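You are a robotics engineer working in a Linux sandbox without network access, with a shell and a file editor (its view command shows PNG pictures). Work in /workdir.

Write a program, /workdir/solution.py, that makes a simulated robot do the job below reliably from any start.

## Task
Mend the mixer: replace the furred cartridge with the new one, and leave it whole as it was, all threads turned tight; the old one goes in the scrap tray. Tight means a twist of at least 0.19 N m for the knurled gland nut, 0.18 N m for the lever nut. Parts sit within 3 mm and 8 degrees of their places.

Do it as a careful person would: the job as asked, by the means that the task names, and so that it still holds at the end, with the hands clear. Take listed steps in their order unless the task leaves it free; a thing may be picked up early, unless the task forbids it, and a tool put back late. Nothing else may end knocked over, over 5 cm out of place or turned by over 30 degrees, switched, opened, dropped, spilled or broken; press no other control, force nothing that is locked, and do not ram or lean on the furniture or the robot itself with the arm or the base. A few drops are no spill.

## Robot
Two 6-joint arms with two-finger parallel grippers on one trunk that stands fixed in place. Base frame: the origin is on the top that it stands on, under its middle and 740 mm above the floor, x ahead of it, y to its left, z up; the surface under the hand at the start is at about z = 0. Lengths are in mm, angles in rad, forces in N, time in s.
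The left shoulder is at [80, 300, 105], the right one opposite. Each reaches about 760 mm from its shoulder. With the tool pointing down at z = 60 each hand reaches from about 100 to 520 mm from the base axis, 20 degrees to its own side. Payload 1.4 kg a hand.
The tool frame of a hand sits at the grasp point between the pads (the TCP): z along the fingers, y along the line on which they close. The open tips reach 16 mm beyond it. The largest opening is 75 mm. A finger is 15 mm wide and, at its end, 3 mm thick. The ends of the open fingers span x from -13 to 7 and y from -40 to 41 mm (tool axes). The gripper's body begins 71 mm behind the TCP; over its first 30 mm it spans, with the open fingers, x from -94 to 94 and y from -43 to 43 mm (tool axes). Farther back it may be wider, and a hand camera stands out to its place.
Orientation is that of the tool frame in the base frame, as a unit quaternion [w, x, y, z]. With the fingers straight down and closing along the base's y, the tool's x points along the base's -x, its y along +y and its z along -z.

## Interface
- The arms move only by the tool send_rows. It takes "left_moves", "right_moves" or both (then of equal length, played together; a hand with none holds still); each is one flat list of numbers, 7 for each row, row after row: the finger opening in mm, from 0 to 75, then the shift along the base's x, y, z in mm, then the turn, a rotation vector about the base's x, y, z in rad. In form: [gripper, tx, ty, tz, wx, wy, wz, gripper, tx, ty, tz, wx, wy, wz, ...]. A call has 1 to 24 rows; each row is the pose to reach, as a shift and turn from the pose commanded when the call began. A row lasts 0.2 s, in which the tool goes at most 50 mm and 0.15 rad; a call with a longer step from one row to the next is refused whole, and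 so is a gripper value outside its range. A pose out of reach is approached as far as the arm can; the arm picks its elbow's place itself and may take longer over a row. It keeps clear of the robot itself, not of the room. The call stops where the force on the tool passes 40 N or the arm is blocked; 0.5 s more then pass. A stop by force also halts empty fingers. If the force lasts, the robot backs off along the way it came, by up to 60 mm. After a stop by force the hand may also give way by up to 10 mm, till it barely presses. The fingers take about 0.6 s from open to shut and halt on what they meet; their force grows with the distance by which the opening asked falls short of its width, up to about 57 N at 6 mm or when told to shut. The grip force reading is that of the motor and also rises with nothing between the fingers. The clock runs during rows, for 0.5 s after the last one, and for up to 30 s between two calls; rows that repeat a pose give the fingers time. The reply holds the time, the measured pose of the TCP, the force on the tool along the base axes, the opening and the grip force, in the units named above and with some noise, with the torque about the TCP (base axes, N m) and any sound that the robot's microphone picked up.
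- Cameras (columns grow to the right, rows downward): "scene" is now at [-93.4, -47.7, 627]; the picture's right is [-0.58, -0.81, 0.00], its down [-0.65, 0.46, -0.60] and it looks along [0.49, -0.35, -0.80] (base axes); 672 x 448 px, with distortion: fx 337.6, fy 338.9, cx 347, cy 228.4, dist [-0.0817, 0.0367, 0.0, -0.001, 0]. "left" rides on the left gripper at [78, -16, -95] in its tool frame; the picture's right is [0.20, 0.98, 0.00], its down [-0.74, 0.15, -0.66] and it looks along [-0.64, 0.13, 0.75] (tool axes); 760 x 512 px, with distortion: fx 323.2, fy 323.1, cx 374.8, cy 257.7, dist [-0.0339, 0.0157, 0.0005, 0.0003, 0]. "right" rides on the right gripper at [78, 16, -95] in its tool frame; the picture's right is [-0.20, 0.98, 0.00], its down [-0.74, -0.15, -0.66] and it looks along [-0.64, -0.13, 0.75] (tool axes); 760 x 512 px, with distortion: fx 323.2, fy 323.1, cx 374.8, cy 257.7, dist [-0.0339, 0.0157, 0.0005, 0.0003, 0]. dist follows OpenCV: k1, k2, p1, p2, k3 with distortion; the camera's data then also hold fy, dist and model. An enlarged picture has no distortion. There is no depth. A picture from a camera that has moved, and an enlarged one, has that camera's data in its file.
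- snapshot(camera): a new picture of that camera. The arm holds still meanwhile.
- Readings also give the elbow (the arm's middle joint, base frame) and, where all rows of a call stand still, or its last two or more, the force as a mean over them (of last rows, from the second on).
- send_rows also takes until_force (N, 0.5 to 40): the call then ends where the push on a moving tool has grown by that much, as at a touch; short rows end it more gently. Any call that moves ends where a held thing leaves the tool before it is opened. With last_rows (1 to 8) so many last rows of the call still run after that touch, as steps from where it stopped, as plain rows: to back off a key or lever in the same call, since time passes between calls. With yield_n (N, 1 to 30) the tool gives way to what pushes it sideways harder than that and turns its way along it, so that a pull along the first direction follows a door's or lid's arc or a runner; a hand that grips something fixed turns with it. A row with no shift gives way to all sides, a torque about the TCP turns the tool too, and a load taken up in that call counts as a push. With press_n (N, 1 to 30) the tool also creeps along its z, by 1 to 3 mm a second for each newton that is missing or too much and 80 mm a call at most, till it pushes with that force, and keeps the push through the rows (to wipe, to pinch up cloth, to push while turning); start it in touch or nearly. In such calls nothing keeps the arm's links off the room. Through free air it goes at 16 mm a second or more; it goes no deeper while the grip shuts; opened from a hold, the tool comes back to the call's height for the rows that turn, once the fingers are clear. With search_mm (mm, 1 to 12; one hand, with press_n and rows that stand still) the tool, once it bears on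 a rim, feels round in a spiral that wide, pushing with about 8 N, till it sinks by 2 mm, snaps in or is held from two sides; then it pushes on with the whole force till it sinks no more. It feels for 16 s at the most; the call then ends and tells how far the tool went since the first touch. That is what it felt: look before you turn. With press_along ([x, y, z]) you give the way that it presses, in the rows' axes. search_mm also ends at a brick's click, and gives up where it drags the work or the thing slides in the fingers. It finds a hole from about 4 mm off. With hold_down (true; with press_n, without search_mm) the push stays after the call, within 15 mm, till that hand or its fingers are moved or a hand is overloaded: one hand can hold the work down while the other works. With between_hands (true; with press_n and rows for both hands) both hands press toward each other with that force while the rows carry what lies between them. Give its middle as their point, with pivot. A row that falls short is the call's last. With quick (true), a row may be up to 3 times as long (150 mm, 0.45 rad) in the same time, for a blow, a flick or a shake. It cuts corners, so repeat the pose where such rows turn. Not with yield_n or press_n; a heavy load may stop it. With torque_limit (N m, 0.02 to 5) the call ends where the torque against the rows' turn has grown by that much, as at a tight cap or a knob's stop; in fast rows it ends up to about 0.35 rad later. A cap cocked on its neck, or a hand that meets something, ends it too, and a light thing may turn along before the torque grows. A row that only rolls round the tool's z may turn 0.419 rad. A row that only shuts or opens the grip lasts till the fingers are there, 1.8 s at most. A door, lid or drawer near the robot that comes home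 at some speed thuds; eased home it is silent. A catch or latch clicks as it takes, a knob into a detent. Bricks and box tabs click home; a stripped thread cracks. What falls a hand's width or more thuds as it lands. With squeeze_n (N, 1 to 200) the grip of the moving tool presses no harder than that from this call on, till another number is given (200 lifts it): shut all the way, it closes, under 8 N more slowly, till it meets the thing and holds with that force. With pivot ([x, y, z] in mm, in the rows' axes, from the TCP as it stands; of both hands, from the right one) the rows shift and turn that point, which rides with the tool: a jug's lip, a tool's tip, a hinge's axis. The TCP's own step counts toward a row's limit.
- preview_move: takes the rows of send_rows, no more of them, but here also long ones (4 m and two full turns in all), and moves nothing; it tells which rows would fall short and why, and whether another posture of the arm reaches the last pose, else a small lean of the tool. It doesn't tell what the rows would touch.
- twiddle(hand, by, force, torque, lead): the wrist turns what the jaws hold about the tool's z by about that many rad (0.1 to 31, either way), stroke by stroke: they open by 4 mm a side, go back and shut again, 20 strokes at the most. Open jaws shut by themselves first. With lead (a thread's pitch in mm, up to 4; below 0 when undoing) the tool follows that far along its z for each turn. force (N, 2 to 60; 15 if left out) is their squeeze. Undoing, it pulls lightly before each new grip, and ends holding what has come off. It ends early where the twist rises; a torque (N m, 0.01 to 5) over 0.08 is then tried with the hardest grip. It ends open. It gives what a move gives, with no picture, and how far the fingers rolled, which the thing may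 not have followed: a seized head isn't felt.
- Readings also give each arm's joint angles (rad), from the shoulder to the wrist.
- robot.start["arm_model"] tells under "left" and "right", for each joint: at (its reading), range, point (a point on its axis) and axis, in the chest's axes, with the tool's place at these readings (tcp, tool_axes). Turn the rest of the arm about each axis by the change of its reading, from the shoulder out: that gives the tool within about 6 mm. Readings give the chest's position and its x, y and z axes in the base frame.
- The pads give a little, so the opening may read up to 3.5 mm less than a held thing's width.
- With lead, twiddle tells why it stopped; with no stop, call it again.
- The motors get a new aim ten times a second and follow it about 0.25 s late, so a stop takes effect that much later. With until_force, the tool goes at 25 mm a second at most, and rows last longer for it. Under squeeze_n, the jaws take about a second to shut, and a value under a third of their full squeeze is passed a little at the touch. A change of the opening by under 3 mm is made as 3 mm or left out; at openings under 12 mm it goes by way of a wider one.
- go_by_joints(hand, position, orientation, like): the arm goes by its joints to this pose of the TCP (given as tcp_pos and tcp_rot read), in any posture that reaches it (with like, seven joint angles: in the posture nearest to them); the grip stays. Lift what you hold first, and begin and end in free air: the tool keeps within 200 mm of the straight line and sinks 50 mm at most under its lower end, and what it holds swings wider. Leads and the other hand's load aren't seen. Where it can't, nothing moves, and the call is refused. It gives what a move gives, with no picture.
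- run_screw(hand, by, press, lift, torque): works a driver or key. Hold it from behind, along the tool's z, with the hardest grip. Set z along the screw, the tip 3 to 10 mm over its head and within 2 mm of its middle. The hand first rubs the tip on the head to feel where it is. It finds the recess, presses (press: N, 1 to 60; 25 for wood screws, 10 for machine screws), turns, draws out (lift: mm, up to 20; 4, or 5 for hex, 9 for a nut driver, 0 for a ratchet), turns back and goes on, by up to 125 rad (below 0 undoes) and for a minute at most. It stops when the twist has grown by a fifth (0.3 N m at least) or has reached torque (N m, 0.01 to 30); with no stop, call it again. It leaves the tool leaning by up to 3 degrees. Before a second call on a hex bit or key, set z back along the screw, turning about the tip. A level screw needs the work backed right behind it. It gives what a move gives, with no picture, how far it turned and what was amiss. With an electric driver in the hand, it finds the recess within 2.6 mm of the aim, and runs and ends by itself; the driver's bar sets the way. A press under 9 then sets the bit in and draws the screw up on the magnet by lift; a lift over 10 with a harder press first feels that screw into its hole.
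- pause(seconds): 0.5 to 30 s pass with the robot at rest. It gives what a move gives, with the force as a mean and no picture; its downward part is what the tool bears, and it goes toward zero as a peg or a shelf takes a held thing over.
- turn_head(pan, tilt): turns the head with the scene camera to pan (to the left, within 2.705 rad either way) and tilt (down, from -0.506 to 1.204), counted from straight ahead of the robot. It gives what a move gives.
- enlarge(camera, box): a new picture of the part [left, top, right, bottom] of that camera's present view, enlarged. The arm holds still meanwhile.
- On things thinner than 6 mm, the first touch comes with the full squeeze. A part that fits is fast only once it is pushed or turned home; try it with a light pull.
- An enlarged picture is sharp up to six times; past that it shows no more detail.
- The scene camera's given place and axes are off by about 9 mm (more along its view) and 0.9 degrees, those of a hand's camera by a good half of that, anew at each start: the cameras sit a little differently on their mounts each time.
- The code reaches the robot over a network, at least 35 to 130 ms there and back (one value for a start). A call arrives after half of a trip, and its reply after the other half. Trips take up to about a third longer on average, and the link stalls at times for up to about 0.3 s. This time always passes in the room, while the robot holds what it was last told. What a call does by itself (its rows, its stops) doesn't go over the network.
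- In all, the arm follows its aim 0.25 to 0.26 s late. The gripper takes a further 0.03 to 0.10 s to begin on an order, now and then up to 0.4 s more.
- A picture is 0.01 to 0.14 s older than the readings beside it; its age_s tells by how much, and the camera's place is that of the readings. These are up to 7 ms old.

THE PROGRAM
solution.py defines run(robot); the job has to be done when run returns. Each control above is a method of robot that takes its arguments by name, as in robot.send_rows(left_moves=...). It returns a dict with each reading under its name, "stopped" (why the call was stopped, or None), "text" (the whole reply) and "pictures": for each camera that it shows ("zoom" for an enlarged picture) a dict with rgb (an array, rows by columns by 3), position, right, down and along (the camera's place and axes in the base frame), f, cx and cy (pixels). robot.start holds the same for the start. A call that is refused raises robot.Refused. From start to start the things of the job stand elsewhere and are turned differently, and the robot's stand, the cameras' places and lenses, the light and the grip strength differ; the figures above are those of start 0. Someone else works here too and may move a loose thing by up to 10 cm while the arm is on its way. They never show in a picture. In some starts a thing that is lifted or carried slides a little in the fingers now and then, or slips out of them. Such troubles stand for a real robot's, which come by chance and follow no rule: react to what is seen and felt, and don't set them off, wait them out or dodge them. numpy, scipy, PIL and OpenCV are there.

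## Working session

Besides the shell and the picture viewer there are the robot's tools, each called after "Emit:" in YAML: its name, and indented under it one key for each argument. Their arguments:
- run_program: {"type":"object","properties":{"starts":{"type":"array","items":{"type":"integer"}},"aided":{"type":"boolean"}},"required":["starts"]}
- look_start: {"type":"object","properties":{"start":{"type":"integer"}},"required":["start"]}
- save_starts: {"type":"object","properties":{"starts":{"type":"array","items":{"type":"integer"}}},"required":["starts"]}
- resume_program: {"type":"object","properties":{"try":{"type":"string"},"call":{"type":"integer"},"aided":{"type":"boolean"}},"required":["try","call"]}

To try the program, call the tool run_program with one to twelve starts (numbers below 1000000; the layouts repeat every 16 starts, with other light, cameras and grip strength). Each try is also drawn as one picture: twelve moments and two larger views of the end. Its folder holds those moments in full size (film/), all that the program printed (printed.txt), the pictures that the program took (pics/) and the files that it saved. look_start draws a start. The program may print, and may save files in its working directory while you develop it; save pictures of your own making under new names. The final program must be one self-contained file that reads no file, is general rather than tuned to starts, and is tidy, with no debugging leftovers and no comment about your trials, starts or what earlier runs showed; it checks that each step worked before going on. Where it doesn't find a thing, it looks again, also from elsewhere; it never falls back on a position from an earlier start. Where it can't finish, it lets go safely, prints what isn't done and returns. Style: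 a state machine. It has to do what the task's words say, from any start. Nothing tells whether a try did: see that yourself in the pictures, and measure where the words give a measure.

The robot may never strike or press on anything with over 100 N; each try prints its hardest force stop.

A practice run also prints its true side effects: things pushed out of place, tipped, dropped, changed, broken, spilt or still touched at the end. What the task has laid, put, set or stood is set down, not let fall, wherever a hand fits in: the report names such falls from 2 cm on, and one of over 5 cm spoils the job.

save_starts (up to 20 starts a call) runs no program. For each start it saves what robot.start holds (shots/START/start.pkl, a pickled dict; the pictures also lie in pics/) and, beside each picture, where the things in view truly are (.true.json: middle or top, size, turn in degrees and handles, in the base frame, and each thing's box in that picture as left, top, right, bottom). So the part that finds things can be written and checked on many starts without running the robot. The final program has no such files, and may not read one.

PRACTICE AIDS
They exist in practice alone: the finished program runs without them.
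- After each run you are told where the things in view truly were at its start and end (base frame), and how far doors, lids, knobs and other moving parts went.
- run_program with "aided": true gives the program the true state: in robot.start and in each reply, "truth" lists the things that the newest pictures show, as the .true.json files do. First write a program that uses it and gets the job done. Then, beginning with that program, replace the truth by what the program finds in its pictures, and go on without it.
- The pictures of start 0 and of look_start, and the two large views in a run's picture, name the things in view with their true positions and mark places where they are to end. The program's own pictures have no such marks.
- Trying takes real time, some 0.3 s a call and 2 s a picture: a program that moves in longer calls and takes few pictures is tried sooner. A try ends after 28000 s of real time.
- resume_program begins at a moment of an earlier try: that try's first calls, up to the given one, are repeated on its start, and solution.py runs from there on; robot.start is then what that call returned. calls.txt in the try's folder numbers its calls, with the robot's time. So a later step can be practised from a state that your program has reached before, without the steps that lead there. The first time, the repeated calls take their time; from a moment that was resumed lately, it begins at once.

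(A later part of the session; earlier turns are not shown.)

```bash
cd /workdir && cat src/d_arm.py src/e_room.py src/f_sight.py
```

```text
# ---------------------------------------------------------------- the arms

class Trouble(Exception):
    """A step did not work."""


class Link:
    """The robot, with its refusals turned into Trouble."""

    def __init__(self, robot):
        self.robot, self.start = robot, robot.start

    def call(self, name, **arguments):
        try:
            return getattr(self.robot, name)(**arguments)
        except self.robot.Refused as refusal:
            raise Trouble(f'{name} was refused: {refusal}')


class Eye:
    """One camera: takes pictures, whole or enlarged, and balances their colours."""

    def __init__(self, link, name):
        self.link, self.name = link, name
        self.first = View(link.start['pictures'][name])
        self.gain = self.first.balance(np.ones(3, np.float32))

    def take(self, pose=None, points=None, margin=12.0, most=4.0):
        """A picture from the camera at this pose, enlarged up to `most` times around the points if given."""
        picture, whole = None, self.first.size
        if points is not None:
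            pixels = np.clip(self.first.pixels(points, pose), 0, whole)
            size = whole * max(((np.ptp(pixels, axis=0) + 2 * margin) / whole).max(), 1 / most)
            if size[0] < 0.8 * whole[0]:
                corner = np.clip((pixels.min(0) + pixels.max(0) - size) / 2, 0, whole - size)
                box = np.r_[corner, corner + size].round().tolist()
                picture = self.link.call('enlarge', camera=self.name, box=box)['pictures']['zoom']
        view = View(picture or self.link.call('snapshot', camera=self.name)['pictures'][self.name])
        self.gain = view.balance(self.gain)
        return view


class Arm:
    """One arm. It learns from its camera where the hand truly is, and leads its joints through their friction.

    `error` holds the six joints' offsets, the shift of the arm's foot, the camera's shift and turn on its
    mount, and the six joints' present play; `spread` is its covariance. `aim` is what the motors were last told.
    """

    PLAY = vec(3.0, 1.5, 1.5, 2.5, 2.5, 2.5) * 1e-3
    FRICTION = vec(7, 6.7, 15.3, 6.5, 9.4, 8) * 1e-3
    PULSE_NOISE = vec(1.2, 1.8, 1.8, 1.2, 1.2, 2.0) * 1e-3
    STIFFNESS = vec(80, 80, 80, 5, 5, 5)
    LAG_ROWS = vec(0, 0, 0, 1.1, 1.1, 1.0)

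    def __init__(self, link, hand):
        self.link, self.hand = link, hand
        self.eye = Eye(link, hand)
        self.read(link.start)
        self.told_mount = forward(hand, self.q).inverse() @ self.eye.first.pose
        self.error = np.zeros(21)
        self.spread = np.diag(np.r_[[0.03] * 6, 12, 12, 1.5, [7] * 3, [0.011] * 3, self.PLAY] ** 2)
        self.breakaway = np.array([vec(4, 5, 5, 8, 7, 4), vec(4, 3, 4, 8, 7, 4)]) * 1e-3
        self.aim, self.seen_at, self.sense = self.q, self.q, np.zeros(6)
        self.opening, self.burden, self.adrift = 75.0, 0.0, False

    # Where the hand is.

    def read(self, reply):
        got = {name: np.array(reply[f'{self.hand}_{name}'], float)
               for name in ('joint angles', 'tcp_pos', 'tcp_rot', 'force', 'wrist_torque', 'gripper_width')}
        self.q = got['joint angles'][[0, 1, 3, 4, 5, 6]]
        self.refine(Pose(got['tcp_pos'], from_quaternion(got['tcp_rot'])), 0.5, 0.01)
        self.force, self.torque, self.width = got['force'], got['wrist_torque'], float(got['gripper_width'])

    def refine(self, tool, share, most):
        solved = inverse(self.hand, tool)
        if solved is not None and np.abs(solved - self.q).max() < most:
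            self.q = self.q + share * (solved - self.q)

    def pose(self, q=None, error=None):
        """Where the tool truly is."""
        e = self.error if error is None else error
        return forward(self.hand, (self.q if q is None else q) + e[:6] + e[15:]).moved(e[6:9])

    def pinch(self):
        return self.pose()(PINCH)

    def mount(self, error=None):
        return nominal_mount(self.hand).moved((self.error if error is None else error)[9:15])

    def camera(self, error=None):
        return self.pose(None, error) @ self.mount(error)

    def balls(self, q=None, opening=None):
        found = balls(self.hand, (self.q if q is None else q) + self.error[:6], self.width if opening is None else opening)
        return found + np.r_[self.error[6:9], 0]

    def solve(self, pose):
        q = inverse(self.hand, pose.moved(-self.error[6:9]))
        return None if q is None else q - self.error[:6] - self.error[15:]

    def reach(self, pose):
        q = self.solve(pose)
        if joint_room(q) < 0.01:
            raise Trouble('a pose is out of reach')
        return q

    def azimuth(self, point):
        way = point - arm_base(self.hand)
        return np.arctan2(way[1], way[0])

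    # What its camera teaches.

    def look(self, points=None, **how):
        """A picture with the camera's true pose, and with the fingers blanked out."""
        view = self.eye.take(self.camera(), points, **how)
        self.refine(view.pose @ self.told_mount.inverse(), 1.0, 0.1)
        view.pose = self.camera()
        for corners in finger_corners(self.width):
            view.cover(self.pose()(corners), 0.8)
        return view

    def learn(self, measure, target, weight, floor, most=50.0):
        """Kalman update from a measured pose, if that is credible; measure(error) predicts it, and weight is its information."""
        noise = np.linalg.inv(weight + np.diag([1e-4] * 3 + [1.0] * 3)) + np.diag(np.repeat(floor, 3) ** 2)
        error = self.error
        for _ in range(3):
            miss, slope = jacobian(lambda e: measure(e).minus(target), error)
            surprise, trust = miss - slope @ (error - self.error), np.linalg.inv(slope @ self.spread @ slope.T + noise)
            gain = self.spread @ slope.T @ trust
            error = self.error - gain @ surprise
        print('chi %.1f' % (surprise @ trust @ surprise), end=' ')
        if surprise @ trust @ surprise > most:
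            return False
        keep = np.eye(21) - gain @ slope
        self.error, self.spread = error, keep @ self.spread @ keep.T + gain @ noise @ gain.T
        return True

    def see_fingers(self):
        """Finds how the camera sits on its mount from the outline of the open fingers."""
        view, mount = self.eye.take(), self.mount()
        fit = Fit(view, lambda x, p: view.pixels(p, mount.moved(x)), finger_outline(self.width), np.diag([15] * 3 + [0.025] * 3) ** 2,
                  (16, 12, 8, 4, 2, 1, 0.6), 2.6)
        return fit.share.mean() > 0.75 and self.learn(self.mount, mount.moved(fit.x), 4 * fit.weight, (0.15, 0.001))

    def loosen_play(self):
        """A joint that has moved may have taken up its play anew."""
        fresh = np.clip(np.abs(self.q - self.seen_at) / 0.01, 0.3, 1)
        keep = np.r_[np.ones(15), np.sqrt(1 - fresh ** 2)]
        self.error = self.error * keep
        self.spread = self.spread * np.outer(keep, keep) + np.diag(np.r_[np.zeros(15), fresh * self.PLAY] ** 2)
        self.seen_at = self.q

    def see_board(self, view, board):
        """Corrects the hand's place, and the view's, from the board in it."""
        self.loosen_play()
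        camera = self.camera()
        slope = jacobian(lambda e: self.camera(e).minus(camera), self.error)[1]
        spread = slope @ self.spread @ slope.T + np.diag([0.3] * 3 + [0.001] * 3) ** 2

        def fitted(shapes, reaches, start=None):
            return Fit(view, lambda x, p: view.pixels(board(p), camera.moved(x)), shapes, 4 * spread, reaches,
                       view.pixels_per_mm(board.p), start)

        fits = [fitted(BOARD_SHAPES, FINE)]
        if fits[0].share[0] < 0.8:
            for shift in square_of_shifts(50 if spread[0, 0] > 100 else 0, 25):
                rough = fitted(BOARD_SHAPES[:1] + BOARD_SHAPES[5:], COARSE, np.r_[shift, 0, 0, 0])
                fits.append(fitted(BOARD_SHAPES, FINE, rough.x))
        fit = max(fits, key=lambda tried: tried.count.sum())
        print('board', len(fits), fit.count.sum(), '%.2f' % fit.share[0], end=' ')
        if fit.count.sum() < 40 or fit.share[0] < 0.5:
            return False
        alone = np.linalg.solve(fit.weight + 1e-3 * np.linalg.inv(spread), np.linalg.solve(fit.spread, fit.x))
        learnt = self.learn(self.camera, camera.moved(alone), fit.weight, (0.05, 0.0003))
        view.pose = self.camera()
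        return learnt

    def see_point(self, view, seems, point):
        """Corrects the hand's place, and the view's, from a known point that seems to lie elsewhere."""
        relative, ray = view.pose.inverse() @ Pose(seems), unit(seems - view.pose.p)
        weight = np.kron(np.diag([1, 0]), np.eye(3) - 0.97 * np.outer(ray, ray)) / 0.3 ** 2
        self.learn(lambda e: self.camera(e) @ relative, Pose(point), weight, (0.2, 0.0003), 12.0)
        view.pose = self.camera()

    # How it moves.

    def slope(self, q):
        """How the pinch shifts and turns with each joint."""
        here = self.pose(q) @ Pose(PINCH)
        return jacobian(lambda x: (self.pose(x) @ Pose(PINCH)).minus(here), q, 1e-6)[1]

    def flex(self, q, push=0.0, twist=0.0):
        """How far the aim must lie beyond q to bear the burden, to push upward (N) and to twist about the vertical (N m)."""
        if not (push or twist or self.burden):
            return np.zeros(6)
        slope = self.slope(q)
        return (slope[2] * (push + self.burden) / 1000 + slope[5] * twist) / self.STIFFNESS

    def friction(self, q):
        """How far each joint trails its aim; the shoulder's friction grows with its load."""
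        return self.FRICTION + vec(0, abs(0.0153 * np.sin(q[1]) + 0.0084), 0, 0, 0, 0)

    def send(self, aims, quick=False, **options):
        """Sends joint aims as rows, with more between them where a step would be too long."""
        rows, last = [], self.aim
        for aim in np.clip(aims, JOINT_MIN + 0.006, JOINT_MAX - 0.006):
            gap = forward(self.hand, aim).minus(forward(self.hand, last))
            count = int(max(np.linalg.norm(gap[:3]) / 46, np.linalg.norm(gap[3:]) / 0.14) / (3 if quick else 1)) + 1
            rows += [last + (aim - last) * (i + 1) / count for i in range(count)]
            last = aim
        for i in range(0, len(rows), 24):
            start, some = forward(self.hand, self.aim), rows[i:i + 24]
            moves = np.concatenate([np.r_[self.opening, forward(self.hand, q).minus(start)] for q in some]).tolist()
            reply = self.link.call('send_rows', **{f'{self.hand}_moves': moves}, **options, **({'quick': True} if quick else {}))
            self.read(reply)
            self.aim = some[-1]
            if reply['stopped'] or 'out of reach' in reply['text']:
                self.aim, self.sense, self.adrift = self.q, np.zeros(6), True
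                raise Trouble(reply['stopped'] or 'the arm fell short of a pose')

    def resume_aim(self):
        """Makes the commanded pose known again, in free air, after a stop has left it adrift."""
        q, pose = self.q, forward(self.hand, self.q)
        self.aim, self.sense = q, np.zeros(6)
        self.read(self.link.call('go_by_joints', hand=self.hand, position=pose.p.tolist(), orientation=to_quaternion(pose.R),
                                 like=np.insert(q, 2, 0).tolist()))
        self.adrift = False

    def follow(self, path, stride=30.0, swing=0.1, push=0.0, twist=0.0):
        """Leads the joints along a path in eased stretches, each aimed ahead by its friction and its lag.

        A row goes at most `stride` mm and `swing` rad."""
        path = np.array([self.q, *path])
        poses = [forward(self.hand, q) for q in path]
        gaps = np.array([b.minus(a) for a, b in zip(poses, poses[1:])])
        costs = np.max([np.linalg.norm(gaps[:, :3], axis=1) / stride, np.linalg.norm(gaps[:, 3:], axis=1) / swing,
                        np.abs(np.diff(path, axis=0)).max(1) / swing], axis=0)
        marks = np.r_[0, np.cumsum(costs + 1e-9)]
        stretches = int(marks[-1] / 19) + 1
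        count = int(marks[-1] / stretches + 2.5)
        ease = np.minimum(np.minimum(np.arange(count) + 1, count - np.arange(count)), 3)
        for stretch in range(stretches):
            along = (stretch + np.r_[0, np.cumsum(ease) / ease.sum(), 1]) * marks[-1] / stretches
            qs, aims = np.stack([np.interp(along, marks, column) for column in path.T], 1), []
            for before, q, after in zip(qs, qs[1:], [*qs[2:], qs[-1]]):
                self.sense = np.where(np.abs(q - before) > 2e-4, np.sign(q - before), self.sense)
                aims.append(q + self.flex(q, push, twist) + self.sense * self.friction(q) + self.LAG_ROWS * (after - before) / 2)
            self.send(aims, quick=swing > 0.12)

    def check_arrival(self, goal):
        miss = self.pose().minus(goal)
        if np.linalg.norm(miss[:3]) > 14 or np.linalg.norm(miss[3:]) > 0.12:
            raise Trouble('something holds the hand back')

    def slide(self, goal, stride=12.0, start=None, **how):
        """Moves the tool along a straight line."""
        start = start or self.pose()
        way = goal.minus(start)
        count = int(max(np.linalg.norm(way[:3]) / 10, np.linalg.norm(way[3:]) / 0.1)) + 1
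        self.follow([self.reach(start.moved(way * (i + 1) / count)) for i in range(count)], stride, **how)

    def rise(self, height, stride=12.0, **how):
        self.slide(self.pose().raised(height), stride, **how)

    def settle(self, goal, within=0.5, rounds=6):
        """Nudges the tool to within so many mm of a pose. Each pulse is a little off, so few joints are pulsed."""
        slope, scale = self.slope(self.reach(goal)), vec(1, 1, 0.4, 40, 40, 25)
        slope, joints = slope * scale[:, None], np.arange(6)
        scatter = (np.linalg.norm(slope, axis=0) * self.PULSE_NOISE) ** 2
        for _ in range(rounds):
            miss = (goal @ Pose(PINCH)).minus(self.pose() @ Pose(PINCH)) * scale
            if np.linalg.norm(miss) < within:
                return
            tries = []
            for used in itertools.product((0, 1), repeat=6):
                step = np.linalg.pinv(slope * used) @ miss * used
                tries.append((np.sum((miss - slope @ step) ** 2) + scatter @ used, step))
            step = min(tries, key=lambda pair: pair[0])[1]
            if not step.any():
                return
            target, sense, side = self.q + step, np.sign(step), (step > 0).astype(int)
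            rest = target + self.flex(target)
            self.send([rest + sense * (self.friction(target) + self.breakaway[side, joints])] * 2 + [rest])
            self.sense = np.zeros(6)
            self.breakaway[side, joints] += np.clip(0.4 * (target - self.q) * sense, -0.003, 0.003)
            self.breakaway = np.clip(self.breakaway, -0.003, 0.016)

    def bear(self, push=0.0, twist=0.0, rows=2):
        """Stays where it is and pushes upward and twists so hard; with neither it comes to rest without strain."""
        self.sense = np.zeros(6)
        self.send([self.q + self.flex(self.q, push, twist)] * rows)

    def grip(self, opening, squeeze=None):
        self.opening = float(min(opening, 75))
        self.send([self.aim], **({'squeeze_n': squeeze} if squeeze else {}))
        return self.width


# ---------------------------------------------------------------- keeping clear

class Balls:
    def __init__(self, rows):
        self.rows, self.corners = rows, rows[:, :3]

    def distance(self, p):
        return (np.linalg.norm(p[..., None, :] - self.corners, axis=-1) - self.rows[:, 3]).min(-1)


def fixture(name, solid, at=(0, 0, 0)):
    thing = Thing(name, [solid])
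    thing.pose = Pose(at)
    return thing


class Room:
    """What stands on the table, and ways for an arm between it."""

    MARGIN = 18.0

    def __init__(self):
        self.table = fixture('table', Box((-2000, 2000), (-2000, 2000), (-100, -8)))
        self.post = fixture('post', Drum(50, 0, 700))
        self.things = [self.table, self.post] + [fixture('foot', Drum(60, 0, 130), arm_base(hand)) for hand in SIDE]

    def standing(self, but=()):
        return [thing for thing in self.things if thing.pose and thing not in but]

    def gaps(self, arm, qs, opening, load=None, but=()):
        """The room between each thing and each ball of the arm and its load, at each of these joint angles."""
        rows = np.array([arm.balls(q, opening) for q in qs])
        if load:
            part, grip = load
            skin = np.vstack([solid.skin for solid in part.solids])
            rows = np.concatenate([rows, [np.c_[(arm.pose(q) @ grip)(skin), np.full(len(skin), 2)] for q in qs]], axis=1)
        rows = np.delete(rows, SHOULDER_BALLS, axis=1)
        return np.array([thing.distance(rows[..., :3]) - rows[..., 3] for thing in self.standing(but)])

    def clearance(self, arm, tools, opening, but=(), room=0.05, load=None):
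        """The least gap at these poses of the tool; far below 0 if one is out of reach."""
        qs = [arm.solve(tool) for tool in tools]
        if min(joint_room(q) for q in qs) < room:
            return -1000.0
        return self.gaps(arm, qs, opening, load, [self.table, *but]).min()

    @staticmethod
    def lifts(arm, q):
        """Poses above this one, leaning back as far as the arm needs to get there."""
        tool = arm.pose(q)
        across = turn_z(arm.azimuth(tool.p))[:, 1]
        for rise in (30, 70, 120, 180):
            leaning = (arm.solve(tool.swung(-lean * across, tool(PINCH)).raised(rise)) for lean in np.arange(0, 0.7, 0.1))
            yield from [lifted for lifted in leaning if joint_room(lifted) > 0.03][:1]

    def route(self, arm, goal, opening, load=None):
        """Joint angles that lead to these in straight stretches and keep the arm's distance from things."""
        ends = self.gaps(arm, [arm.q, goal], opening, load).min(1, keepdims=True)
        nodes = [*self.lifts(arm, arm.q), *self.lifts(arm, goal)]
        for share in np.linspace(-0.25, 1.25, 7):
            yaw = -SIDE[arm.hand] * (arm.q + share * (goal - arm.q))[0]
            for out, height, pitch in ((235, 190, -0.25), (330, 200, -0.3), (250, 260, -0.5)):
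                nodes.append(arm.solve(hand_at(arm_base(arm.hand) + turn_z(yaw) @ vec(out, 0, height), yaw, pitch)))
        nodes, chance = [q for q in nodes if joint_room(q) > 0.03], np.random.default_rng(0)
        for slack, more in (1.5, 0), (3.0, 60), (6.0, 60), (12.0, 60):
            least = np.minimum(ends, self.MARGIN) - slack
            nodes += [nodes[i] + chance.normal(0, (0.2, 0.12, 0.12, 0.12, 0.12, 0.4)) for i in chance.integers(len(nodes), size=more)]
            free = [q for q in nodes if joint_room(q) > 0.03 and (self.gaps(arm, [q], opening, load) >= least).all()]
            way = shortest_way([arm.q, goal, *free], lambda q: np.r_[forward(arm.hand, q).p, 80 * q],
                               lambda qs: (self.gaps(arm, qs, opening, load) >= least).all())
            if way:
                return way
        raise Trouble('there is no free way for the arm')


def shortest_way(nodes, place, is_free):
    """The nodes after the first on the shortest free way to the second; None if there is no way."""
    places = np.array([place(node) for node in nodes])
    lengths = np.linalg.norm(places[:, None] - places, axis=2)
    reached, queue = set(), [(0.0, 0.0, [0])]
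    while queue:
        _, cost, way = heapq.heappop(queue)
        *before, last = way
        if last in reached:
            continue
        if before and not is_free(np.linspace(nodes[before[-1]], nodes[last], int(lengths[before[-1], last] / 14) + 3)):
            continue
        if last == 1:
            return [nodes[i] for i in way[1:]]
        reached.add(last)
        for i in set(range(len(nodes))) - reached:
            total = cost + lengths[last, i] + 20
            heapq.heappush(queue, (total + lengths[i, 1], total, way + [i]))
    return None


# ---------------------------------------------------------------- looking about

def doubt(shift, lean, yaw, axes=np.eye(3)):
    """The covariance of a pose, from the doubt of its shifts along these axes, its lean and its yaw."""
    turned = np.kron(np.eye(2), axes)
    return turned @ np.diag(np.r_[shift, np.broadcast_to(lean, 2), yaw] ** 2) @ turned.T


def square_of_shifts(reach, step, axes=np.eye(3)[:2]):
    ticks = np.arange(-reach, reach + step / 2, step)
    return block(ticks, ticks, (0,))[:, :2] @ axes


def cover_balls(view, rows, margin):
    for row in rows:
        if (row[:3] - view.pose.p) @ view.pose.R[:, 2] > row[3]:
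            view.cover(row[None, :3], row[3] + margin)


def board_in_scene(view, mixer):
    """The pose of the mixer's board, with its hot end on the left; None if the view doesn't show it."""
    score, pose = mixer.scan([view], vec(300, 0), 520, 5.0, count=1)[0]
    if score < 0.55:
        return None
    ends = view.colours(view.pixels(pose(block((-3, 3), (-74, -70, -66, 66, 70, 74), (24,))))).reshape(2, 2, 3, 3).mean((0, 2))
    warmth = ends[:, 0] - ends[:, 2]
    return pose if warmth[1] > warmth[0] else pose @ Pose(R=turn_z(np.pi))


def sharpen_board(view, pose):
    def project(x, points):
        return view.pixels(pose.moved(vec(x[0], x[1], 0, 0, 0, x[2]))(points))

    x = Fit(view, project, BOARD_SHAPES[:1], np.diag([10, 10, 0.1]) ** 2, (12, 8, 5, 3), view.pixels_per_mm(pose.p)).x
    return pose.moved(vec(x[0], x[1], 0, 0, 0, x[2]))


def rib_evidence(view, part, pose):
    """How well the view bears out a cartridge's ribs at this pose, against the pose a quarter turn on."""
    ribs, shares = Thing('ribs', part.solids[1:2]), []
    rest = Thing('rest', part.solids[:1] + part.solids[2:])
    for tried in (pose, pose @ Pose(R=turn_z(np.pi / 2))):
        rest.pose = tried
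        outline = ribs.outline(view, tried, [rest], 0.5)
        if len(outline.points) < 4:
            shares.append(0.0)
            continue
        points, normals = outline.probes(lambda p: view.pixels(tried(p)))
        pixels = view.pixels(tried(points))
        found = ANY_EDGE.find(view, pixels, normals, max(0.6 * view.pixels_per_mm(pose.p), 1.5))[1]
        shares.append((found - 0.4)[view.shows(pixels)].sum())
    return shares[0] - shares[1]


def standing(view, thing, pose, others, reach=8.0, swing=0.25):
    """Fits a thing that stands about at this pose; swing is the doubt of its yaw."""
    yaws = np.arange(-swing, swing + 0.01, 0.06) if thing.period > np.pi else [0]
    starts = thing.sweep(view, [pose @ Pose(R=turn_z(yaw)) for yaw in yaws], square_of_shifts(reach, 1.2), others)[:3]
    if thing.period == np.pi:
        pose = thing.sight(view, starts[0], doubt((2, 2, 2), 0.01, 0.001), (2, 1, 0.6), others).pose
        yaws = np.arange(-min(swing, 0.8), min(swing, 0.8), 0.05)
        starts = thing.sweep(view, [pose @ Pose(R=turn_z(yaw)) for yaw in yaws], np.zeros((1, 3)), others, 0.35)[:1]
    spread = doubt((2, 2, 2), 0.01, 0.05 if thing.period else 0.001)
    seen = [thing.sight(view, start, spread, (2, 1.2, 0.7, 0.5), others) for start in starts + [pose]]
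    return max(seen[:-1] if thing.period == np.pi else seen, key=lambda sighting: sighting.edges)


def upright(pose):
    return Pose(pose.p, turn_z(pose.yaw))
```

```bash
cd /workdir && sed -n 1,380p src/g_job.py
```

```text
# ---------------------------------------------------------------- the job

TOP = 123.0          # height of the cartridge's stud when it is seated
PITCHES = (-0.2, -0.3, -0.1, -0.4, -0.5, -0.6, -0.75, -0.9)
ROLLS = np.arange(-1.8, 1.81, 0.2)
TIGHT = 0.32         # N m, beyond the wrist's own friction
MOST_TROUBLES = 14


class Job:
    """The state machine. Each state is a method that returns the next one."""

    def __init__(self, robot):
        self.link = Link(robot)
        self.arms = [Arm(self.link, hand) for hand in SIDE]
        self.scene = Eye(self.link, 'scene')
        self.mixer, self.tray, self.leaflet, self.bottle = mixer_body(), scrap_tray(), leaflet(), bottle()
        *parts, self.new = mixer_parts()
        self.old = parts[-1]
        self.stack = parts[::-1]
        self.wanted = [self.new] + self.stack[1:]
        self.room = Room()
        self.room.things += [self.mixer, self.tray, self.leaflet, self.bottle, self.new, *parts]
        self.chores = [self.find_mixer, self.make_way, self.calibrate, self.survey]
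        self.arm = self.free_mat = self.held = self.grip = self.lost = None
        self.scrapped = self.askew = self.fumbled = False
        self.troubles = 0

    def run(self):
        state = self.decide
        while state:
            try:
                state = state()
            except Trouble as trouble:
                print(f'{state.__name__}: {trouble}')
                self.troubles += 1
                state = self.recover if self.troubles < MOST_TROUBLES else self.give_up

    def decide(self):
        """Chooses the next state from where the parts are."""
        if self.chores:
            return self.chores[0]
        if self.held is self.old and not self.fumbled:
            return self.scrap
        if self.held:
            return self.fit if self.scrapped and not self.fumbled else self.park
        if self.lost:
            return self.hunt
        if self.undoing() or (self.stack and self.stack[-1].pitch and not self.stack[-1].tight):
            return self.take_hold
        return self.finish if self.scrapped and self.stack == self.wanted else self.fetch

    def undoing(self):
        return self.askew or self.old in self.stack

    def chore_done(self):
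        self.chores.pop(0)
        return self.decide

    # States that prepare.

    def find_mixer(self):
        for pan, tilt in (None, None), (0, 0.95), (-0.6, 0.95), (0.6, 0.95):
            if tilt:
                self.link.call('turn_head', pan=pan, tilt=tilt)
            view = self.look_at_scene()
            board = board_in_scene(view, self.mixer)
            if board:
                break
        else:
            raise Trouble('the mixer was not found')
        self.mixer.pose = board = sharpen_board(self.look_at_scene(board(BOARD_CORNERS)), board)
        for part in self.stack:
            part.pose = board.raised(part.seat)
        self.spot([view], self.leaflet, 0.3, 7.0, board.yaw + np.arange(-0.7, 0.7, 0.03))
        self.spot([view], self.tray, 0.4, 5.0)
        self.spot([view], self.new, 0.2, 4.0, [0])
        self.spot([view], self.bottle, 0.2, 6.0)
        self.arm = min(self.arms, key=self.awkwardness)
        return self.chore_done

    def make_way(self):
        """Folds the idle arm away."""
        idle = next(arm for arm in self.arms if arm is not self.arm)

        def merit(tool):
            return min(self.room.clearance(idle, [tool], 75), 60) + 0.3 * min(np.linalg.norm(tool.p - self.mixer.pose.p), 420)

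        yaws = SIDE[idle.hand] * np.arange(0, 1.7, 0.2)
        tool = max((hand_at(arm_base(idle.hand) + turn_z(yaw) @ vec(215, 0, 200), yaw, -0.25) for yaw in yaws), key=merit)
        idle.follow(self.room.route(idle, idle.reach(tool), 75))
        self.room.things.append(fixture('idle arm', Balls(idle.balls() + [0, 0, 0, 15])))
        return self.chore_done

    def calibrate(self):
        """Learns where the hand truly is from its fingers, the board and the lever nut, seen from several sides."""
        arm, board, nut, fingers, views = self.arm, self.mixer.pose, self.stack[-1], False, 0
        for roll, height in (0, 185), (-0.8, 172), (-1.5, 162), (0, 160), (0.8, 172), (1.5, 162):
            tool = self.vantage(board.p, height, 100, roll)
            if not tool:
                continue
            self.travel(tool, 75)
            fingers = fingers or arm.see_fingers()
            view = arm.look()
            if self.see_board(view):
                views += 1
                seen = standing(view, nut, nut.pose, (), 5.0)
                if seen.sure:
                    arm.see_point(view, seen.pose(UP * nut.hold), nut.pose(UP * nut.hold))
        if not fingers or views < 2:
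            raise Trouble('the hand camera could not be calibrated')
        shift = arm.error[6:9] * [1, 1, 0]
        arm.error[6:9] -= shift
        for thing in self.mixer, self.tray, self.leaflet, self.bottle, self.new, *self.stack:
            thing.pose = thing.pose and thing.pose.moved(-shift)
        return self.chore_done

    def survey(self):
        """Looks over the table for the tray, the new cartridge and free places."""
        arm, views = self.arm, []
        base, ahead = arm_base(arm.hand), arm.azimuth(self.mixer.pose.p)
        for aside in (-0.3, 0.6, 1.5):
            yaw = ahead + SIDE[arm.hand] * aside
            tool = hand_at(base + turn_z(yaw) @ vec(215, 0, 190), yaw, -0.22)
            if self.room.clearance(arm, [tool], 75) > 15:
                self.travel(tool, 75)
                views.append(arm.look())
        views.append(self.look_at_scene())
        for thing, least, step, yaws in (self.tray, 0.4, 4.0, None), (self.new, 0.2, 3.0, [0]), (self.bottle, 0.3, 5.0, None):
            self.spot(views[:-1], thing, least, step, yaws) or self.spot(views[-1:], thing, least, step, yaws)
        if not (self.tray.pose and self.new.pose):
            raise Trouble('the scrap tray or the new cartridge was not found')
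        ticks = np.arange(-480, 481, 6.0)
        cells = (base + block(ticks, ticks, (0,))).reshape(len(ticks), -1, 3)
        mat = np.any([view.shows(view.pixels(cells)) & is_mat(view.colours(view.pixels(cells))) for view in views], axis=0)
        if self.leaflet.pose:
            mat &= self.leaflet.pose.inverse()(cells)[..., 0] < 60
        mat = cv2.medianBlur(mat.astype(np.uint8), 3)
        self.free_mat = cells[::2, ::2].reshape(-1, 3), 6 * cv2.distanceTransform(mat, cv2.DIST_L2, 5)[::2, ::2].ravel()
        return self.chore_done

    # States that take the mixer apart.

    def take_hold(self):
        """Grips the top part of the mixer."""
        part = self.stack[-1]
        self.approach(part, *self.choose_grasp(part, self.tray_places() if part is self.old else ()))
        self.close_on(part)
        if not part.pitch:
            return self.pull_off
        return self.undo if self.undoing() else self.tighten

    def undo(self):
        """Unscrews a nut in strokes, of which the last ends where the hand can rise; a light pull tells if it is free."""
        nut = self.stack[-1]
        middle, pitch = self.choose_grasp(nut)
        low, high = self.arc(nut, pitch, middle)
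        nut.tight = False
        for _ in range(10):
            left = max(nut.wound + 1.2, 0) - (middle - self.facing(nut))
            strokes = np.ceil(left / (high - low))
            for _ in range(int(strokes)):
                self.screw(nut, high, -1.0)
                self.regrip(nut, high - left / strokes, pitch)
            self.screw(nut, middle, -1.0)
            if self.pull(nut, 6):
                return self.lift_clear
            self.regrip(nut, low, pitch)
        raise Trouble(f'the {nut.name} does not come off')

    def pull_off(self):
        part = self.stack[-1]
        if not self.pull(part, 34):
            raise Trouble(f'the {part.name} is stuck')
        return self.lift_clear

    def lift_clear(self):
        part = self.held
        self.askew = False
        clear = Pose(self.seat(part).p + UP * self.clear_height(part), upright(self.held_pose()).R)
        self.arm.slide(clear @ self.grip.inverse(), 8)
        if self.held_pose().p[2] < clear.p[2] - 6:
            raise Trouble(f'the {part.name} does not come clear')
        self.check_hold()
        return self.decide

    def park(self):
        self.set_down(self.parking_place(self.held))
        self.fumbled = False
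        return self.decide

    def scrap(self):
        self.find_tray()
        self.set_down(self.place_for(self.tray_places(), [self.tray]))
        self.scrapped = True
        return self.decide

    # States that put it together.

    def fetch(self):
        """Takes up the part that is due from the table."""
        part = self.wanted[len(self.stack)] if self.scrapped else self.old
        self.locate(part)
        self.approach(part, *self.choose_grasp(part, [self.seat(part)] if self.scrapped else self.tray_places()))
        self.close_on(part)
        self.take_up(part)
        self.arm.rise(25)
        self.check_hold()
        return self.decide

    def fit(self):
        arm, part = self.arm, self.held
        seat = self.place_for([self.seat(part)], [self.mixer, *self.stack])
        self.travel((seat @ self.grip.inverse()).raised(self.clear_height(part)))
        self.see_board()
        self.check_hold()
        arm.settle((seat @ self.grip.inverse()).raised(self.clear_height(part)), 1.5, 3)
        for gate in part.gates:
            self.pass_gate(seat, gate)
        if part.pitch:
            arm.slide((seat @ self.grip.inverse()).raised(3 * part.pitch - 3), 4)
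        else:
            self.press_home(seat)
        part.pose = Pose(np.r_[seat.p[:2], self.held_pose().p[2]], seat.R)
        self.held, arm.burden, part.wound = None, 0.0, 0.0
        self.stack.append(part)
        if part.pitch:
            return self.start_thread
        self.let_go(part)
        self.back_off(part)
        return self.check_seat

    def start_thread(self):
        """Turns the nut back on its thread's start, so that the first stroke forward is a long one."""
        nut = self.stack[-1]
        self.screw(nut, self.arc(nut, pitch_of(self.arm.pose()), self.facing(nut))[1], -1.0, 0.0)
        nut.wound = 0.0
        return self.tighten

    def tighten(self):
        """Screws a nut on in steps that shorten as the twist grows."""
        arm, nut = self.arm, self.stack[-1]
        middle, pitch = self.choose_grasp(nut)
        low, high = self.arc(nut, pitch_of(arm.pose()), self.facing(nut))
        drag, twist, before = [0.06], 0.0, 0.0
        while twist < TIGHT or before < 0.5 * TIGHT:
            if nut.wound > THREAD + 4 * np.pi:
                self.askew, nut.wound = True, 0.0
                raise Trouble(f'the {nut.name} does not get tight')
            step = np.clip(0.8 * (TIGHT - twist), 0.05, 0.25)
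            if self.facing(nut) - step < low:
                low, high = self.arc(nut, pitch, middle)
                self.regrip(nut, high, pitch)
            self.screw(nut, self.facing(nut) - step, -2.0)
            before, twist = twist, arm.torque[2] - np.median(drag)
            print('%.2f:%.2f:%.1f' % (nut.wound, arm.torque[2], arm.pinch()[2] - nut.hold - nut.seat), end=' ')
            if twist < 0.1:
                drag.append(arm.torque[2])
        nut.tight = True
        self.let_go(nut)
        self.swing(nut, middle, pitch)
        self.back_off(nut)
        return self.check_seat

    def check_seat(self):
        """Sees from above that the top part sits at its height, and where the spindle stands."""
        part = self.stack[-1]
        self.see_board()
        view = self.arm.look(self.mixer.pose(drum(34, part.seat, max(TOP, part.seat + part.height), 8)))
        seen = standing(view, part, part.pose, self.near(part), 3.0, 0.07)
        spindle = standing(view, self.new, self.new.pose, self.near(self.new), 2.5, 0.07)
        if spindle.sure and abs(spindle.pose.p[2] - self.new.seat) < 2.5:
            self.new.pose = upright(spindle.pose)
        print('seat', part.name, seen.pose.minus(self.mixer.pose.raised(part.seat)) * [1, 1, 1, 57, 57, 57], '%.2f' % seen.edges,
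              'spindle', spindle.pose.minus(self.mixer.pose.raised(34)) * [1, 1, 1, 57, 57, 57], '%.2f' % spindle.edges)
        if seen.sure:
            part.pose = upright(seen.pose)
        if part.pose.p[2] > part.seat + 2.5:
            self.askew, part.tight = True, False
            raise Trouble(f'the {part.name} is not home')
        return self.decide

    def finish(self):
        self.stand_clear()
        print('The mixer is mended.')

    # States for when a step has not worked.

    def recover(self):
        """Takes the strain off the hand and draws it back; a part that it still holds is put down and gripped anew."""
        arm, part = self.arm, self.held
        if not arm:
            return self.decide
        arm.bear()
        if part and arm.width < part.width - 6:
            part.pose, self.lost, self.held = self.held_pose(), part, None
        self.fumbled = bool(self.held)
        if not self.held:
            arm.burden = 0.0
            arm.grip(max(arm.opening, arm.width + 18))
        self.withdraw()
        if arm.adrift:
            arm.resume_aim()
        return self.decide

    def hunt(self):
        """Looks for a part that has slipped out of the fingers."""
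        part = self.lost
        part.pose = Pose(part.pose.p * [1, 1, 0], turn_z(part.pose.yaw)) @ part.rest
        self.locate(part)
        self.lost = None
        return self.decide

    def give_up(self):
        """Lets go safely and tells what is left to do."""
        try:
            if self.held:
                self.withdraw()
                self.park()
            if self.arm:
                self.arm.grip(75)
                self.withdraw()
        except Trouble as trouble:
            print(f'give_up: {trouble}')
        left = ['the furred cartridge is not in the tray'] * (not self.scrapped)
        left += [f'the {part.name} is not fitted' for part in self.wanted if part not in self.stack]
        left += [f'the {part.name} is not tight' for part in self.stack if not part.tight]
        print('Not done:', '; '.join(left) or 'the last check')

    # Looking.

    def look_at_scene(self, points=None):
        view = self.scene.take(None, points, margin=20)
        for arm in self.arms:
            cover_balls(view, arm.balls(), 8)
        return view

    def look_past_held(self):
        view = self.arm.look()
        if self.held:
            view.cover(self.held_pose()(self.held.corners), 3)
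        return view

    def spot(self, views, thing, least, step, yaws=None):
        """Notes where a thing is, by its colours, if the views show it."""
        score, pose = thing.scan(views, vec(300, -50), 680, step, yaws=yaws, count=1)[0]
        if score > least:
            thing.pose = pose
        return score > least

    def vantage(self, point, height, extent, roll=0.0):
        """A free pose from which the hand's camera sees the table so far round this point, or as much as it can."""
        yaw, best = self.arm.azimuth(point) + roll, max(extent - 65 + 0.23 * height, 0)
        for back in best + vec(0, -25, 35, -50, 80, -75, 140, 210):
            for pitch in (-0.2, -0.3, -0.45):
                tool = hand_at(point + turn_z(yaw) @ vec(-back, 0, height), yaw, pitch)
                near_foot = np.linalg.norm((tool.p - arm_base(self.arm.hand))[:2]) < 175
                if not near_foot and self.room.clearance(self.arm, [tool], self.span(), load=self.load()) > 15:
                    return tool
        return None

    def near(self, part):
        """The things that may hide some of a part."""
        return [thing for thing in [self.mixer, *self.wanted, self.old]
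                if thing is not part and thing.pose and np.linalg.norm((thing.pose.p - part.pose.p)[:2]) < 130]

    def locate(self, part):
        """Finds a part on the table, where it was last seen or else round about."""
        extent = np.abs(part.corners[:, :2]).max()
        for roll, height, more in (0, part.height + 45, 10), (0, 170, 100), (-0.8, 150, 100), (0.8, 150, 100):
            tool = self.vantage(part.pose.p, height, extent + more, roll)
            if tool:
                self.travel(tool, 75)
                if self.find(part, 0.8 if part is self.new else 0.2) or self.search(part):
                    return
        raise Trouble(f'the {part.name} was not found')

    def find(self, part, swing=0.1, reach=9.0):
```

```bash
cd /workdir && sed -n 380,712p src/g_job.py; cat src/z_main.py
```

```text
    def find(self, part, swing=0.1, reach=9.0):
        view = self.arm.look(part.pose(part.corners), margin=40)
        seen = standing(view, part, part.pose, self.near(part), reach, swing)
        if seen.sure:
            part.pose = seen.pose
            if part.period == np.pi:
                print('ribs %.1f' % rib_evidence(view, part, part.pose))
            if part.period == np.pi and swing > 0.5 and rib_evidence(view, part, part.pose) < 0:
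                part.pose = part.pose @ Pose(R=turn_z(np.pi / 2))
        return seen.sure

    def search(self, part):
        view, last = self.arm.look(), part.pose
        for score, pose in part.scan([view], last.p, 150, 2.5, part.rest):
            part.pose = pose
            if score > 0.1 and self.find(part, 0.8 if part.period == np.pi else 0.25):
                return True
        part.pose = last
        return False

    def find_tray(self):
        for roll, height in (0, 130), (-0.7, 150), (0.7, 150):
            tool = self.vantage(self.tray.pose.p, height, 100, roll)
            if tool:
                self.travel(tool)
                score, pose = self.tray.scan([self.look_past_held()], self.tray.pose.p, 160, 3.0, count=1)[0]
                print('tray %.2f' % score, pose.p - self.tray.pose.p)
                if score > 0.35:
                    self.tray.pose = pose
                    return
        raise Trouble('the scrap tray was not found')

    def see_board(self, view=None):
        """Corrects the hand's place from what shows of the mixer's board."""
        view = view or self.look_past_held()
        blind = view.blind.copy()
        for thing in [self.mixer, *self.stack]:
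            for solid in thing.solids[2 * (thing is self.mixer):]:
                view.cover(thing.pose(solid.corners), 2)
        seen = self.arm.see_board(view, self.mixer.pose)
        view.blind = blind
        return seen

    def check_hold(self):
        """Sees how the held part lies in the fingers."""
        arm, part = self.arm, self.held
        if arm.width < part.width - 6:
            raise Trouble(f'the {part.name} slipped out')
        view = arm.look(self.held_pose()(part.corners), margin=24)
        tool, pose = arm.pose(), self.held_pose()
        axes = turn_z(heading(tool))
        shifts = square_of_shifts(7, 1, axes.T[[0, 2]])
        swept = part.sweep(view, [pose.swung(axes[:, 1] * lean, tool(PINCH)) for lean in np.arange(-0.42, 0.43, 0.06)], shifts)[0]
        spread = doubt((1.5, 0.5, 1.5), (0.01, 0.03), 0.04 if part.period else 0.001, axes)
        kept, moved = (part.sight(view, start, spread, (1.5, 1, 0.6, 0.4), self.stack) for start in (pose, swept))
        seen = moved if moved.edges > kept.edges + 0.08 else kept
        if seen.edges > 0.4:
            self.grip = tool.inverse() @ seen.pose
        if part.period == np.pi:
            print('ribs %.1f' % rib_evidence(view, part, self.held_pose()))
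        return seen

    # Choosing.

    def awkwardness(self, arm):
        base = arm_base(arm.hand)
        cost = abs(np.linalg.norm(self.mixer.pose.p - base) - 330)
        cost += sum(0.5 * max(np.linalg.norm(thing.pose.p - base) - 480, 0) for thing in (self.tray, self.new) if thing.pose)
        return cost + (100 if self.leaflet.pose and self.leaflet.distance(base) < 200 else 0)

    def seat(self, part):
        """Where a part belongs; what goes on the spindle goes where the spindle is."""
        board = self.mixer.pose
        if part is self.new or part.pitch > 1 or self.new not in self.stack:
            return board.raised(part.seat)
        axis = self.new.pose([0, 0, part.seat - self.new.seat])
        return Pose([*axis[:2], part.seat], turn_z(board.yaw + part.period / (2 * np.pi) * wrap(self.new.pose.yaw - board.yaw, np.pi)))

    def tray_places(self):
        middle = self.tray.pose.p * [1, 1, 0] + 4 * UP
        return [Pose(middle + self.tray.pose.R @ shift) for shift in [np.zeros(3), *block((-20, 20), (-20, 20), (0,))]]

    def clear_height(self, part):
        """How far a part rises from its seat to be clear of what is left of the mixer."""
        return 10 + (56 if part.period == np.pi else TOP) - part.seat

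    def choose_hand(self, part, places, grip, but):
        """The merit of the best way to set a part, held so, at one of these places, and the part's pose then."""
        on_mixer = self.mixer in but
        rises = (0, max(self.clear_height(part), TOP + 16 - part.seat - part.hold)) if on_mixer else (0, 45, 90)
        facing, options = heading(grip.inverse()), []
        for index, place in enumerate(places):
            ahead = self.arm.azimuth(place.p)
            if on_mixer and part.period:
                yaws = place.yaw + np.arange(0, 2 * np.pi - 0.1, part.period)
            else:
                yaws = ahead + ROLLS - facing
            options += [(4 * abs(wrap(yaw + facing - ahead)) + 3 * (index > 0), Pose(place.p, turn_z(yaw))) for yaw in yaws]

        def clearance(pose):
            tool = pose @ grip.inverse()
            return self.room.clearance(self.arm, [tool.raised(rise) for rise in rises], part.opening, [part, *but], 0.03)

        return best_option(options, clearance)

    def place_for(self, places, but):
        pose = self.choose_hand(self.held, places, self.grip, but)[1]
        if not pose:
            raise Trouble(f'the {self.held.name}, as it is held, cannot be brought to its place')
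        return pose

    def choose_grasp(self, part, places=()):
        """The yaw and pitch for taking a part so that it can be lifted clear and, if possible, set at one of these places."""
        on_mixer = part in self.stack
        but = [self.mixer, *self.stack] if on_mixer else [part]
        rise = max(self.clear_height(part) * on_mixer, self.hover_height(part) - part.pose.p[2] - part.hold, 30)
        pinch = part.pose(UP * part.hold)
        ahead = self.arm.azimuth(pinch)
        rolls = wrap(part.pose.yaw - ahead + vec(0, np.pi)) if part.period > np.pi else ROLLS
        lean = self.turning_pitch(part) if part.pitch and on_mixer else PITCHES[0]
        options = [(4 * abs(roll) + 25 * abs(pitch - lean), (ahead + roll, pitch)) for roll in rolls for pitch in PITCHES]

        def clearance(grasp):
            tool = hand_at(pinch, *grasp)
            here = self.room.clearance(self.arm, [tool, tool.raised(rise)], part.opening, but)
            if here < 0 or not places:
                return here
            there = [self.tray] if part is self.old else [self.mixer, *self.stack]
            return min(here, self.choose_hand(part, places, tool.inverse() @ part.pose, there)[0] + 3)

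        grasp = best_option(options, clearance)[1]
        if not (grasp or places):
            raise Trouble(f'the hand cannot get at the {part.name}')
        return grasp or self.choose_grasp(part)

    def arc(self, nut, pitch, yaw):
        """The range of yaws round this one in which the hand can turn a nut."""
        pinch, ends = self.mixer.pose(UP * (nut.seat + nut.hold)), [yaw, yaw]
        for i, step in enumerate((-0.1, 0.1)):
            while abs(ends[i] - self.arm.azimuth(pinch)) < 2.5 and 15 < self.room.clearance(
                    self.arm, [hand_at(pinch + UP * dz, ends[i] + step, pitch) for dz in (-1, 5)], nut.opening, [self.mixer, *self.stack], 0.08):
                ends[i] += step
        return ends

    def turning_pitch(self, nut):
        """The pitch of the hand that gives long strokes at a nut."""
        ahead = self.arm.azimuth(self.mixer.pose.p)
        return max((-0.2, -0.3, -0.4), key=lambda pitch: np.ptp(self.arc(nut, pitch, ahead)) + 3 * pitch)

    def parking_place(self, part):
        """A free place on the mat, near the mixer and well apart from everything else."""
        cells, free = self.free_mat
        middle = part.corners.mean(0) * [1, 1, 0] * (part.period > np.pi)
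        radius = np.linalg.norm((part.corners - middle)[:, :2], axis=1).max()
        out = np.linalg.norm(cells - arm_base(self.arm.hand), axis=1)
        gap = np.min([thing.distance(cells + 8 * UP) - 25 * (thing in (self.new, self.bottle, self.room.post))
                      for thing in self.room.standing([self.room.table])], axis=0) - radius
        cost = np.linalg.norm(cells - self.mixer.pose.p, axis=1) + 4 * np.maximum(55 - gap, 0)
        cost += 2 * np.maximum(np.abs(out - 300) - 60, 0) + 4 * np.maximum(130 - cells[:, 0], 0)
        usable = np.flatnonzero((free > radius + 14) & (gap > 22) & (out > 190) & (out < 460))
        for index in usable[np.argsort(cost[usable])][:400:2]:
            yaw = self.arm.azimuth(cells[index]) - heading(self.grip.inverse())
            merit, pose = self.choose_hand(part, [Pose(cells[index] - turn_z(yaw) @ middle)], self.grip, [])
            if merit > 12:
                return pose
        raise Trouble(f'there is no place for the {part.name}')

    # Moving.

    def held_pose(self):
        return self.arm.pose() @ self.grip

    def load(self):
        return self.held and (self.held, self.grip)

    def span(self):
        return self.arm.width if self.held else 75

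    def travel(self, tool, opening=None):
        arm = self.arm
        arm.opening = arm.opening if opening is None else opening
        arm.follow(self.room.route(arm, arm.reach(tool), max(arm.opening, arm.width), self.load()))
        arm.check_arrival(tool)

    def withdraw(self):
        """Raises the hand, straight as far as it can, till it and what it holds are above the mixer."""
        arm = self.arm
        lowest = self.held_pose().p[2] if self.held else arm.pinch()[2]
        rise = (TOP + 22 if np.linalg.norm((arm.pinch() - self.mixer.pose.p)[:2]) < 60 else 70) - lowest
        for height in np.arange(rise, 0, -8):
            if joint_room(arm.solve(arm.pose().raised(height))) > 0.02:
                return arm.rise(height, 8)

    def stand_clear(self):
        arm = self.arm
        yaw = arm.azimuth(self.mixer.pose.p) + 0.5 * SIDE[arm.hand]
        self.travel(hand_at(arm_base(arm.hand) + turn_z(yaw) @ vec(235, 0, 200), yaw, -0.28), 75)

    def hover_height(self, part):
        return max(part.pose.p[2] + part.height, TOP * (part in self.stack)) + 16

    def approach(self, part, yaw, pitch):
        """Brings the open fingers round a part, looking at it from above and from close by."""
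        arm = self.arm
        self.travel(hand_at(np.r_[part.pose.p[:2], self.hover_height(part)], yaw, pitch), part.opening)
        for close in (False, True):
            if part in self.stack:
                self.see_board()
            elif not self.find(part, reach=6.0):
                raise Trouble(f'the {part.name} is not where it was')
            if part.period > np.pi:
                yaw += wrap(part.pose.yaw - yaw, np.pi)
            tool = hand_at(part.pose(UP * part.hold), yaw, pitch)
            if not close:
                arm.settle(tool.raised(arm.pose().p[2] - tool.p[2]), 2.0, 3)
                arm.slide(tool)
        arm.settle(tool, 0.7)

    def close_on(self, part):
        arm = self.arm
        if abs(arm.grip(0, part.squeeze) - part.width + 1) > 3.5:
            raise Trouble(f'the fingers missed the {part.name}')
        across = arm.pose().R[:, 1]
        self.grip = arm.pose().inverse() @ part.pose.moved(across * (across @ (arm.pinch() - part.pose(UP * part.hold))))

    def pull(self, part, most):
        """Pulls at the top part, harder by steps up to so many N, and takes it up if it comes."""
        arm, start = self.arm, self.arm.pose()
        push = done = 0.0
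        while push <= most:
            arm.slide(start.raised(done + 7), 8, push=push + part.weight)
            gained, done = arm.pose().p[2] - start.p[2] - done, arm.pose().p[2] - start.p[2]
            if done > 4.5 + push / 2 and (arm.force[2] > -8 or done > part.gates[-1] + 3):
                self.take_up(part)
                return True
            push += 3.0 * (gained < 2)
        arm.bear()
        return False

    def take_up(self, part):
        self.held, self.arm.burden, part.pose = part, part.weight, None
        self.stack = [other for other in self.stack if other is not part]

    def facing(self, part, tool=None):
        """The yaw of the hand, counted from the line between the arm's foot and a part."""
        ahead = self.arm.azimuth(part.pose.p)
        return ahead + wrap(heading(tool or self.arm.pose()) - ahead)

    def yaws_to(self, nut, yaw):
        return np.linspace(self.facing(nut), yaw, int(abs(yaw - self.facing(nut)) / 0.1) + 2)[1:]

    def swing(self, nut, yaw, pitch):
        """Swings the open hand round a nut to this yaw."""
        tools = [hand_at(nut.pose(UP * nut.hold), y, pitch) for y in self.yaws_to(nut, yaw)]
        self.arm.follow([self.arm.reach(tool) for tool in tools], swing=0.24)
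        return tools[-1]

    def regrip(self, nut, yaw, pitch):
        self.let_go(nut)
        tool = self.swing(nut, yaw, pitch)
        self.see_board()
        self.arm.settle(tool, 1.2, 4)
        self.close_on(nut)

    def screw(self, nut, yaw, push, lead=1.0):
        """Turns the gripped nut till the hand faces this yaw, following its thread."""
        arm, first = self.arm, self.facing(nut)
        angles = self.yaws_to(nut, yaw) - self.facing(nut, nut.pose @ self.grip.inverse())
        poses = [nut.pose.moved(vec(0, 0, max(lead * nut.pitch * angle / (2 * np.pi), nut.seat - nut.pose.p[2]), 0, 0, angle))
                 for angle in angles]
        arm.follow([arm.reach(pose @ self.grip.inverse()) for pose in poses], swing=0.12, push=push)
        nut.pose, nut.wound = poses[-1], nut.wound + first - self.facing(nut)

    def pass_gate(self, seat, gate):
        """Lowers the held part through a narrow place, trying round about if it lands on the rim."""
        arm, part = self.arm, self.held
        for attempt, shift in enumerate([np.zeros(3)] * 2 + list(circle(0.9, 0, 4)) + list(circle(1.8, 0, 5))):
            arm.slide((seat @ self.grip.inverse()).raised(gate + 4), 8)
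            if attempt or gate == part.gates[0]:
                self.see_board()
                self.check_hold()
            tool = (seat @ self.grip.inverse()).moved(shift)
            arm.settle(tool.raised(gate + 3), 0.4)
            arm.rise(tool.p[2] + gate - 5 - arm.pose().p[2], 3)
            print('gate', gate, attempt, '%.1f' % (arm.pose().p[2] - tool.p[2]), arm.pose().minus(tool) * [1, 1, 0, 57, 57, 57], arm.force)
            if arm.pose().p[2] < tool.p[2] + gate - 2:
                return
        raise Trouble(f'the {part.name} does not go on')

    def press_home(self, seat):
        """Presses the held part down, harder by steps, till it is at its seat; the lever needs a firm push."""
        arm, part = self.arm, self.held
        tool = seat @ self.grip.inverse()
        for push in np.arange(0, 33, 4):
            arm.slide(tool.raised(-2), 5, push=-push)
            print('press', push, '%.1f' % (arm.pose().p[2] - tool.p[2]), arm.pose().minus(tool) * [1, 1, 0, 57, 57, 57], arm.force)
            if arm.pose().p[2] < tool.p[2] + 1.0 and (push >= 20 or part.period < 4):
                break

    def set_down(self, place):
        """Lowers the held part till it stands, and lets go."""
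        arm, part = self.arm, self.held
        self.travel((place @ self.grip.inverse()).raised(32 if part is self.old else 20))
        self.check_hold()
        tool = place @ self.grip.inverse()
        arm.slide(tool.raised(6), 8)
        for depth in (3, 7, 11):
            arm.slide(tool.raised(-depth), 4)
            if arm.pose().p[2] > tool.p[2] - depth + 2.5:
                break
        part.pose, self.held = upright(self.held_pose()) @ part.rest, None
        self.let_go(part)
        self.back_off(part)

    def let_go(self, part):
        self.arm.burden = 0.0
        self.arm.bear(rows=1)
        self.arm.grip(part.opening)

    def back_off(self, part):
        self.arm.rise(self.hover_height(part) - 2 - self.arm.pinch()[2])


def best_option(options, clearance, enough=22.0):
    """The merit and the choice of the best pair of a cost and a choice; merit is clearance less cost."""
    best = (-1000.0, None)
    for cost, choice in sorted(options, key=lambda option: option[0]):
        if enough - cost <= best[0]:
            break
        gap = clearance(choice)
        if gap > 2 and min(gap, enough) - cost > best[0]:
            best = (min(gap, enough) - cost, choice)
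    return best


def run(robot):
    Job(robot).run()
```

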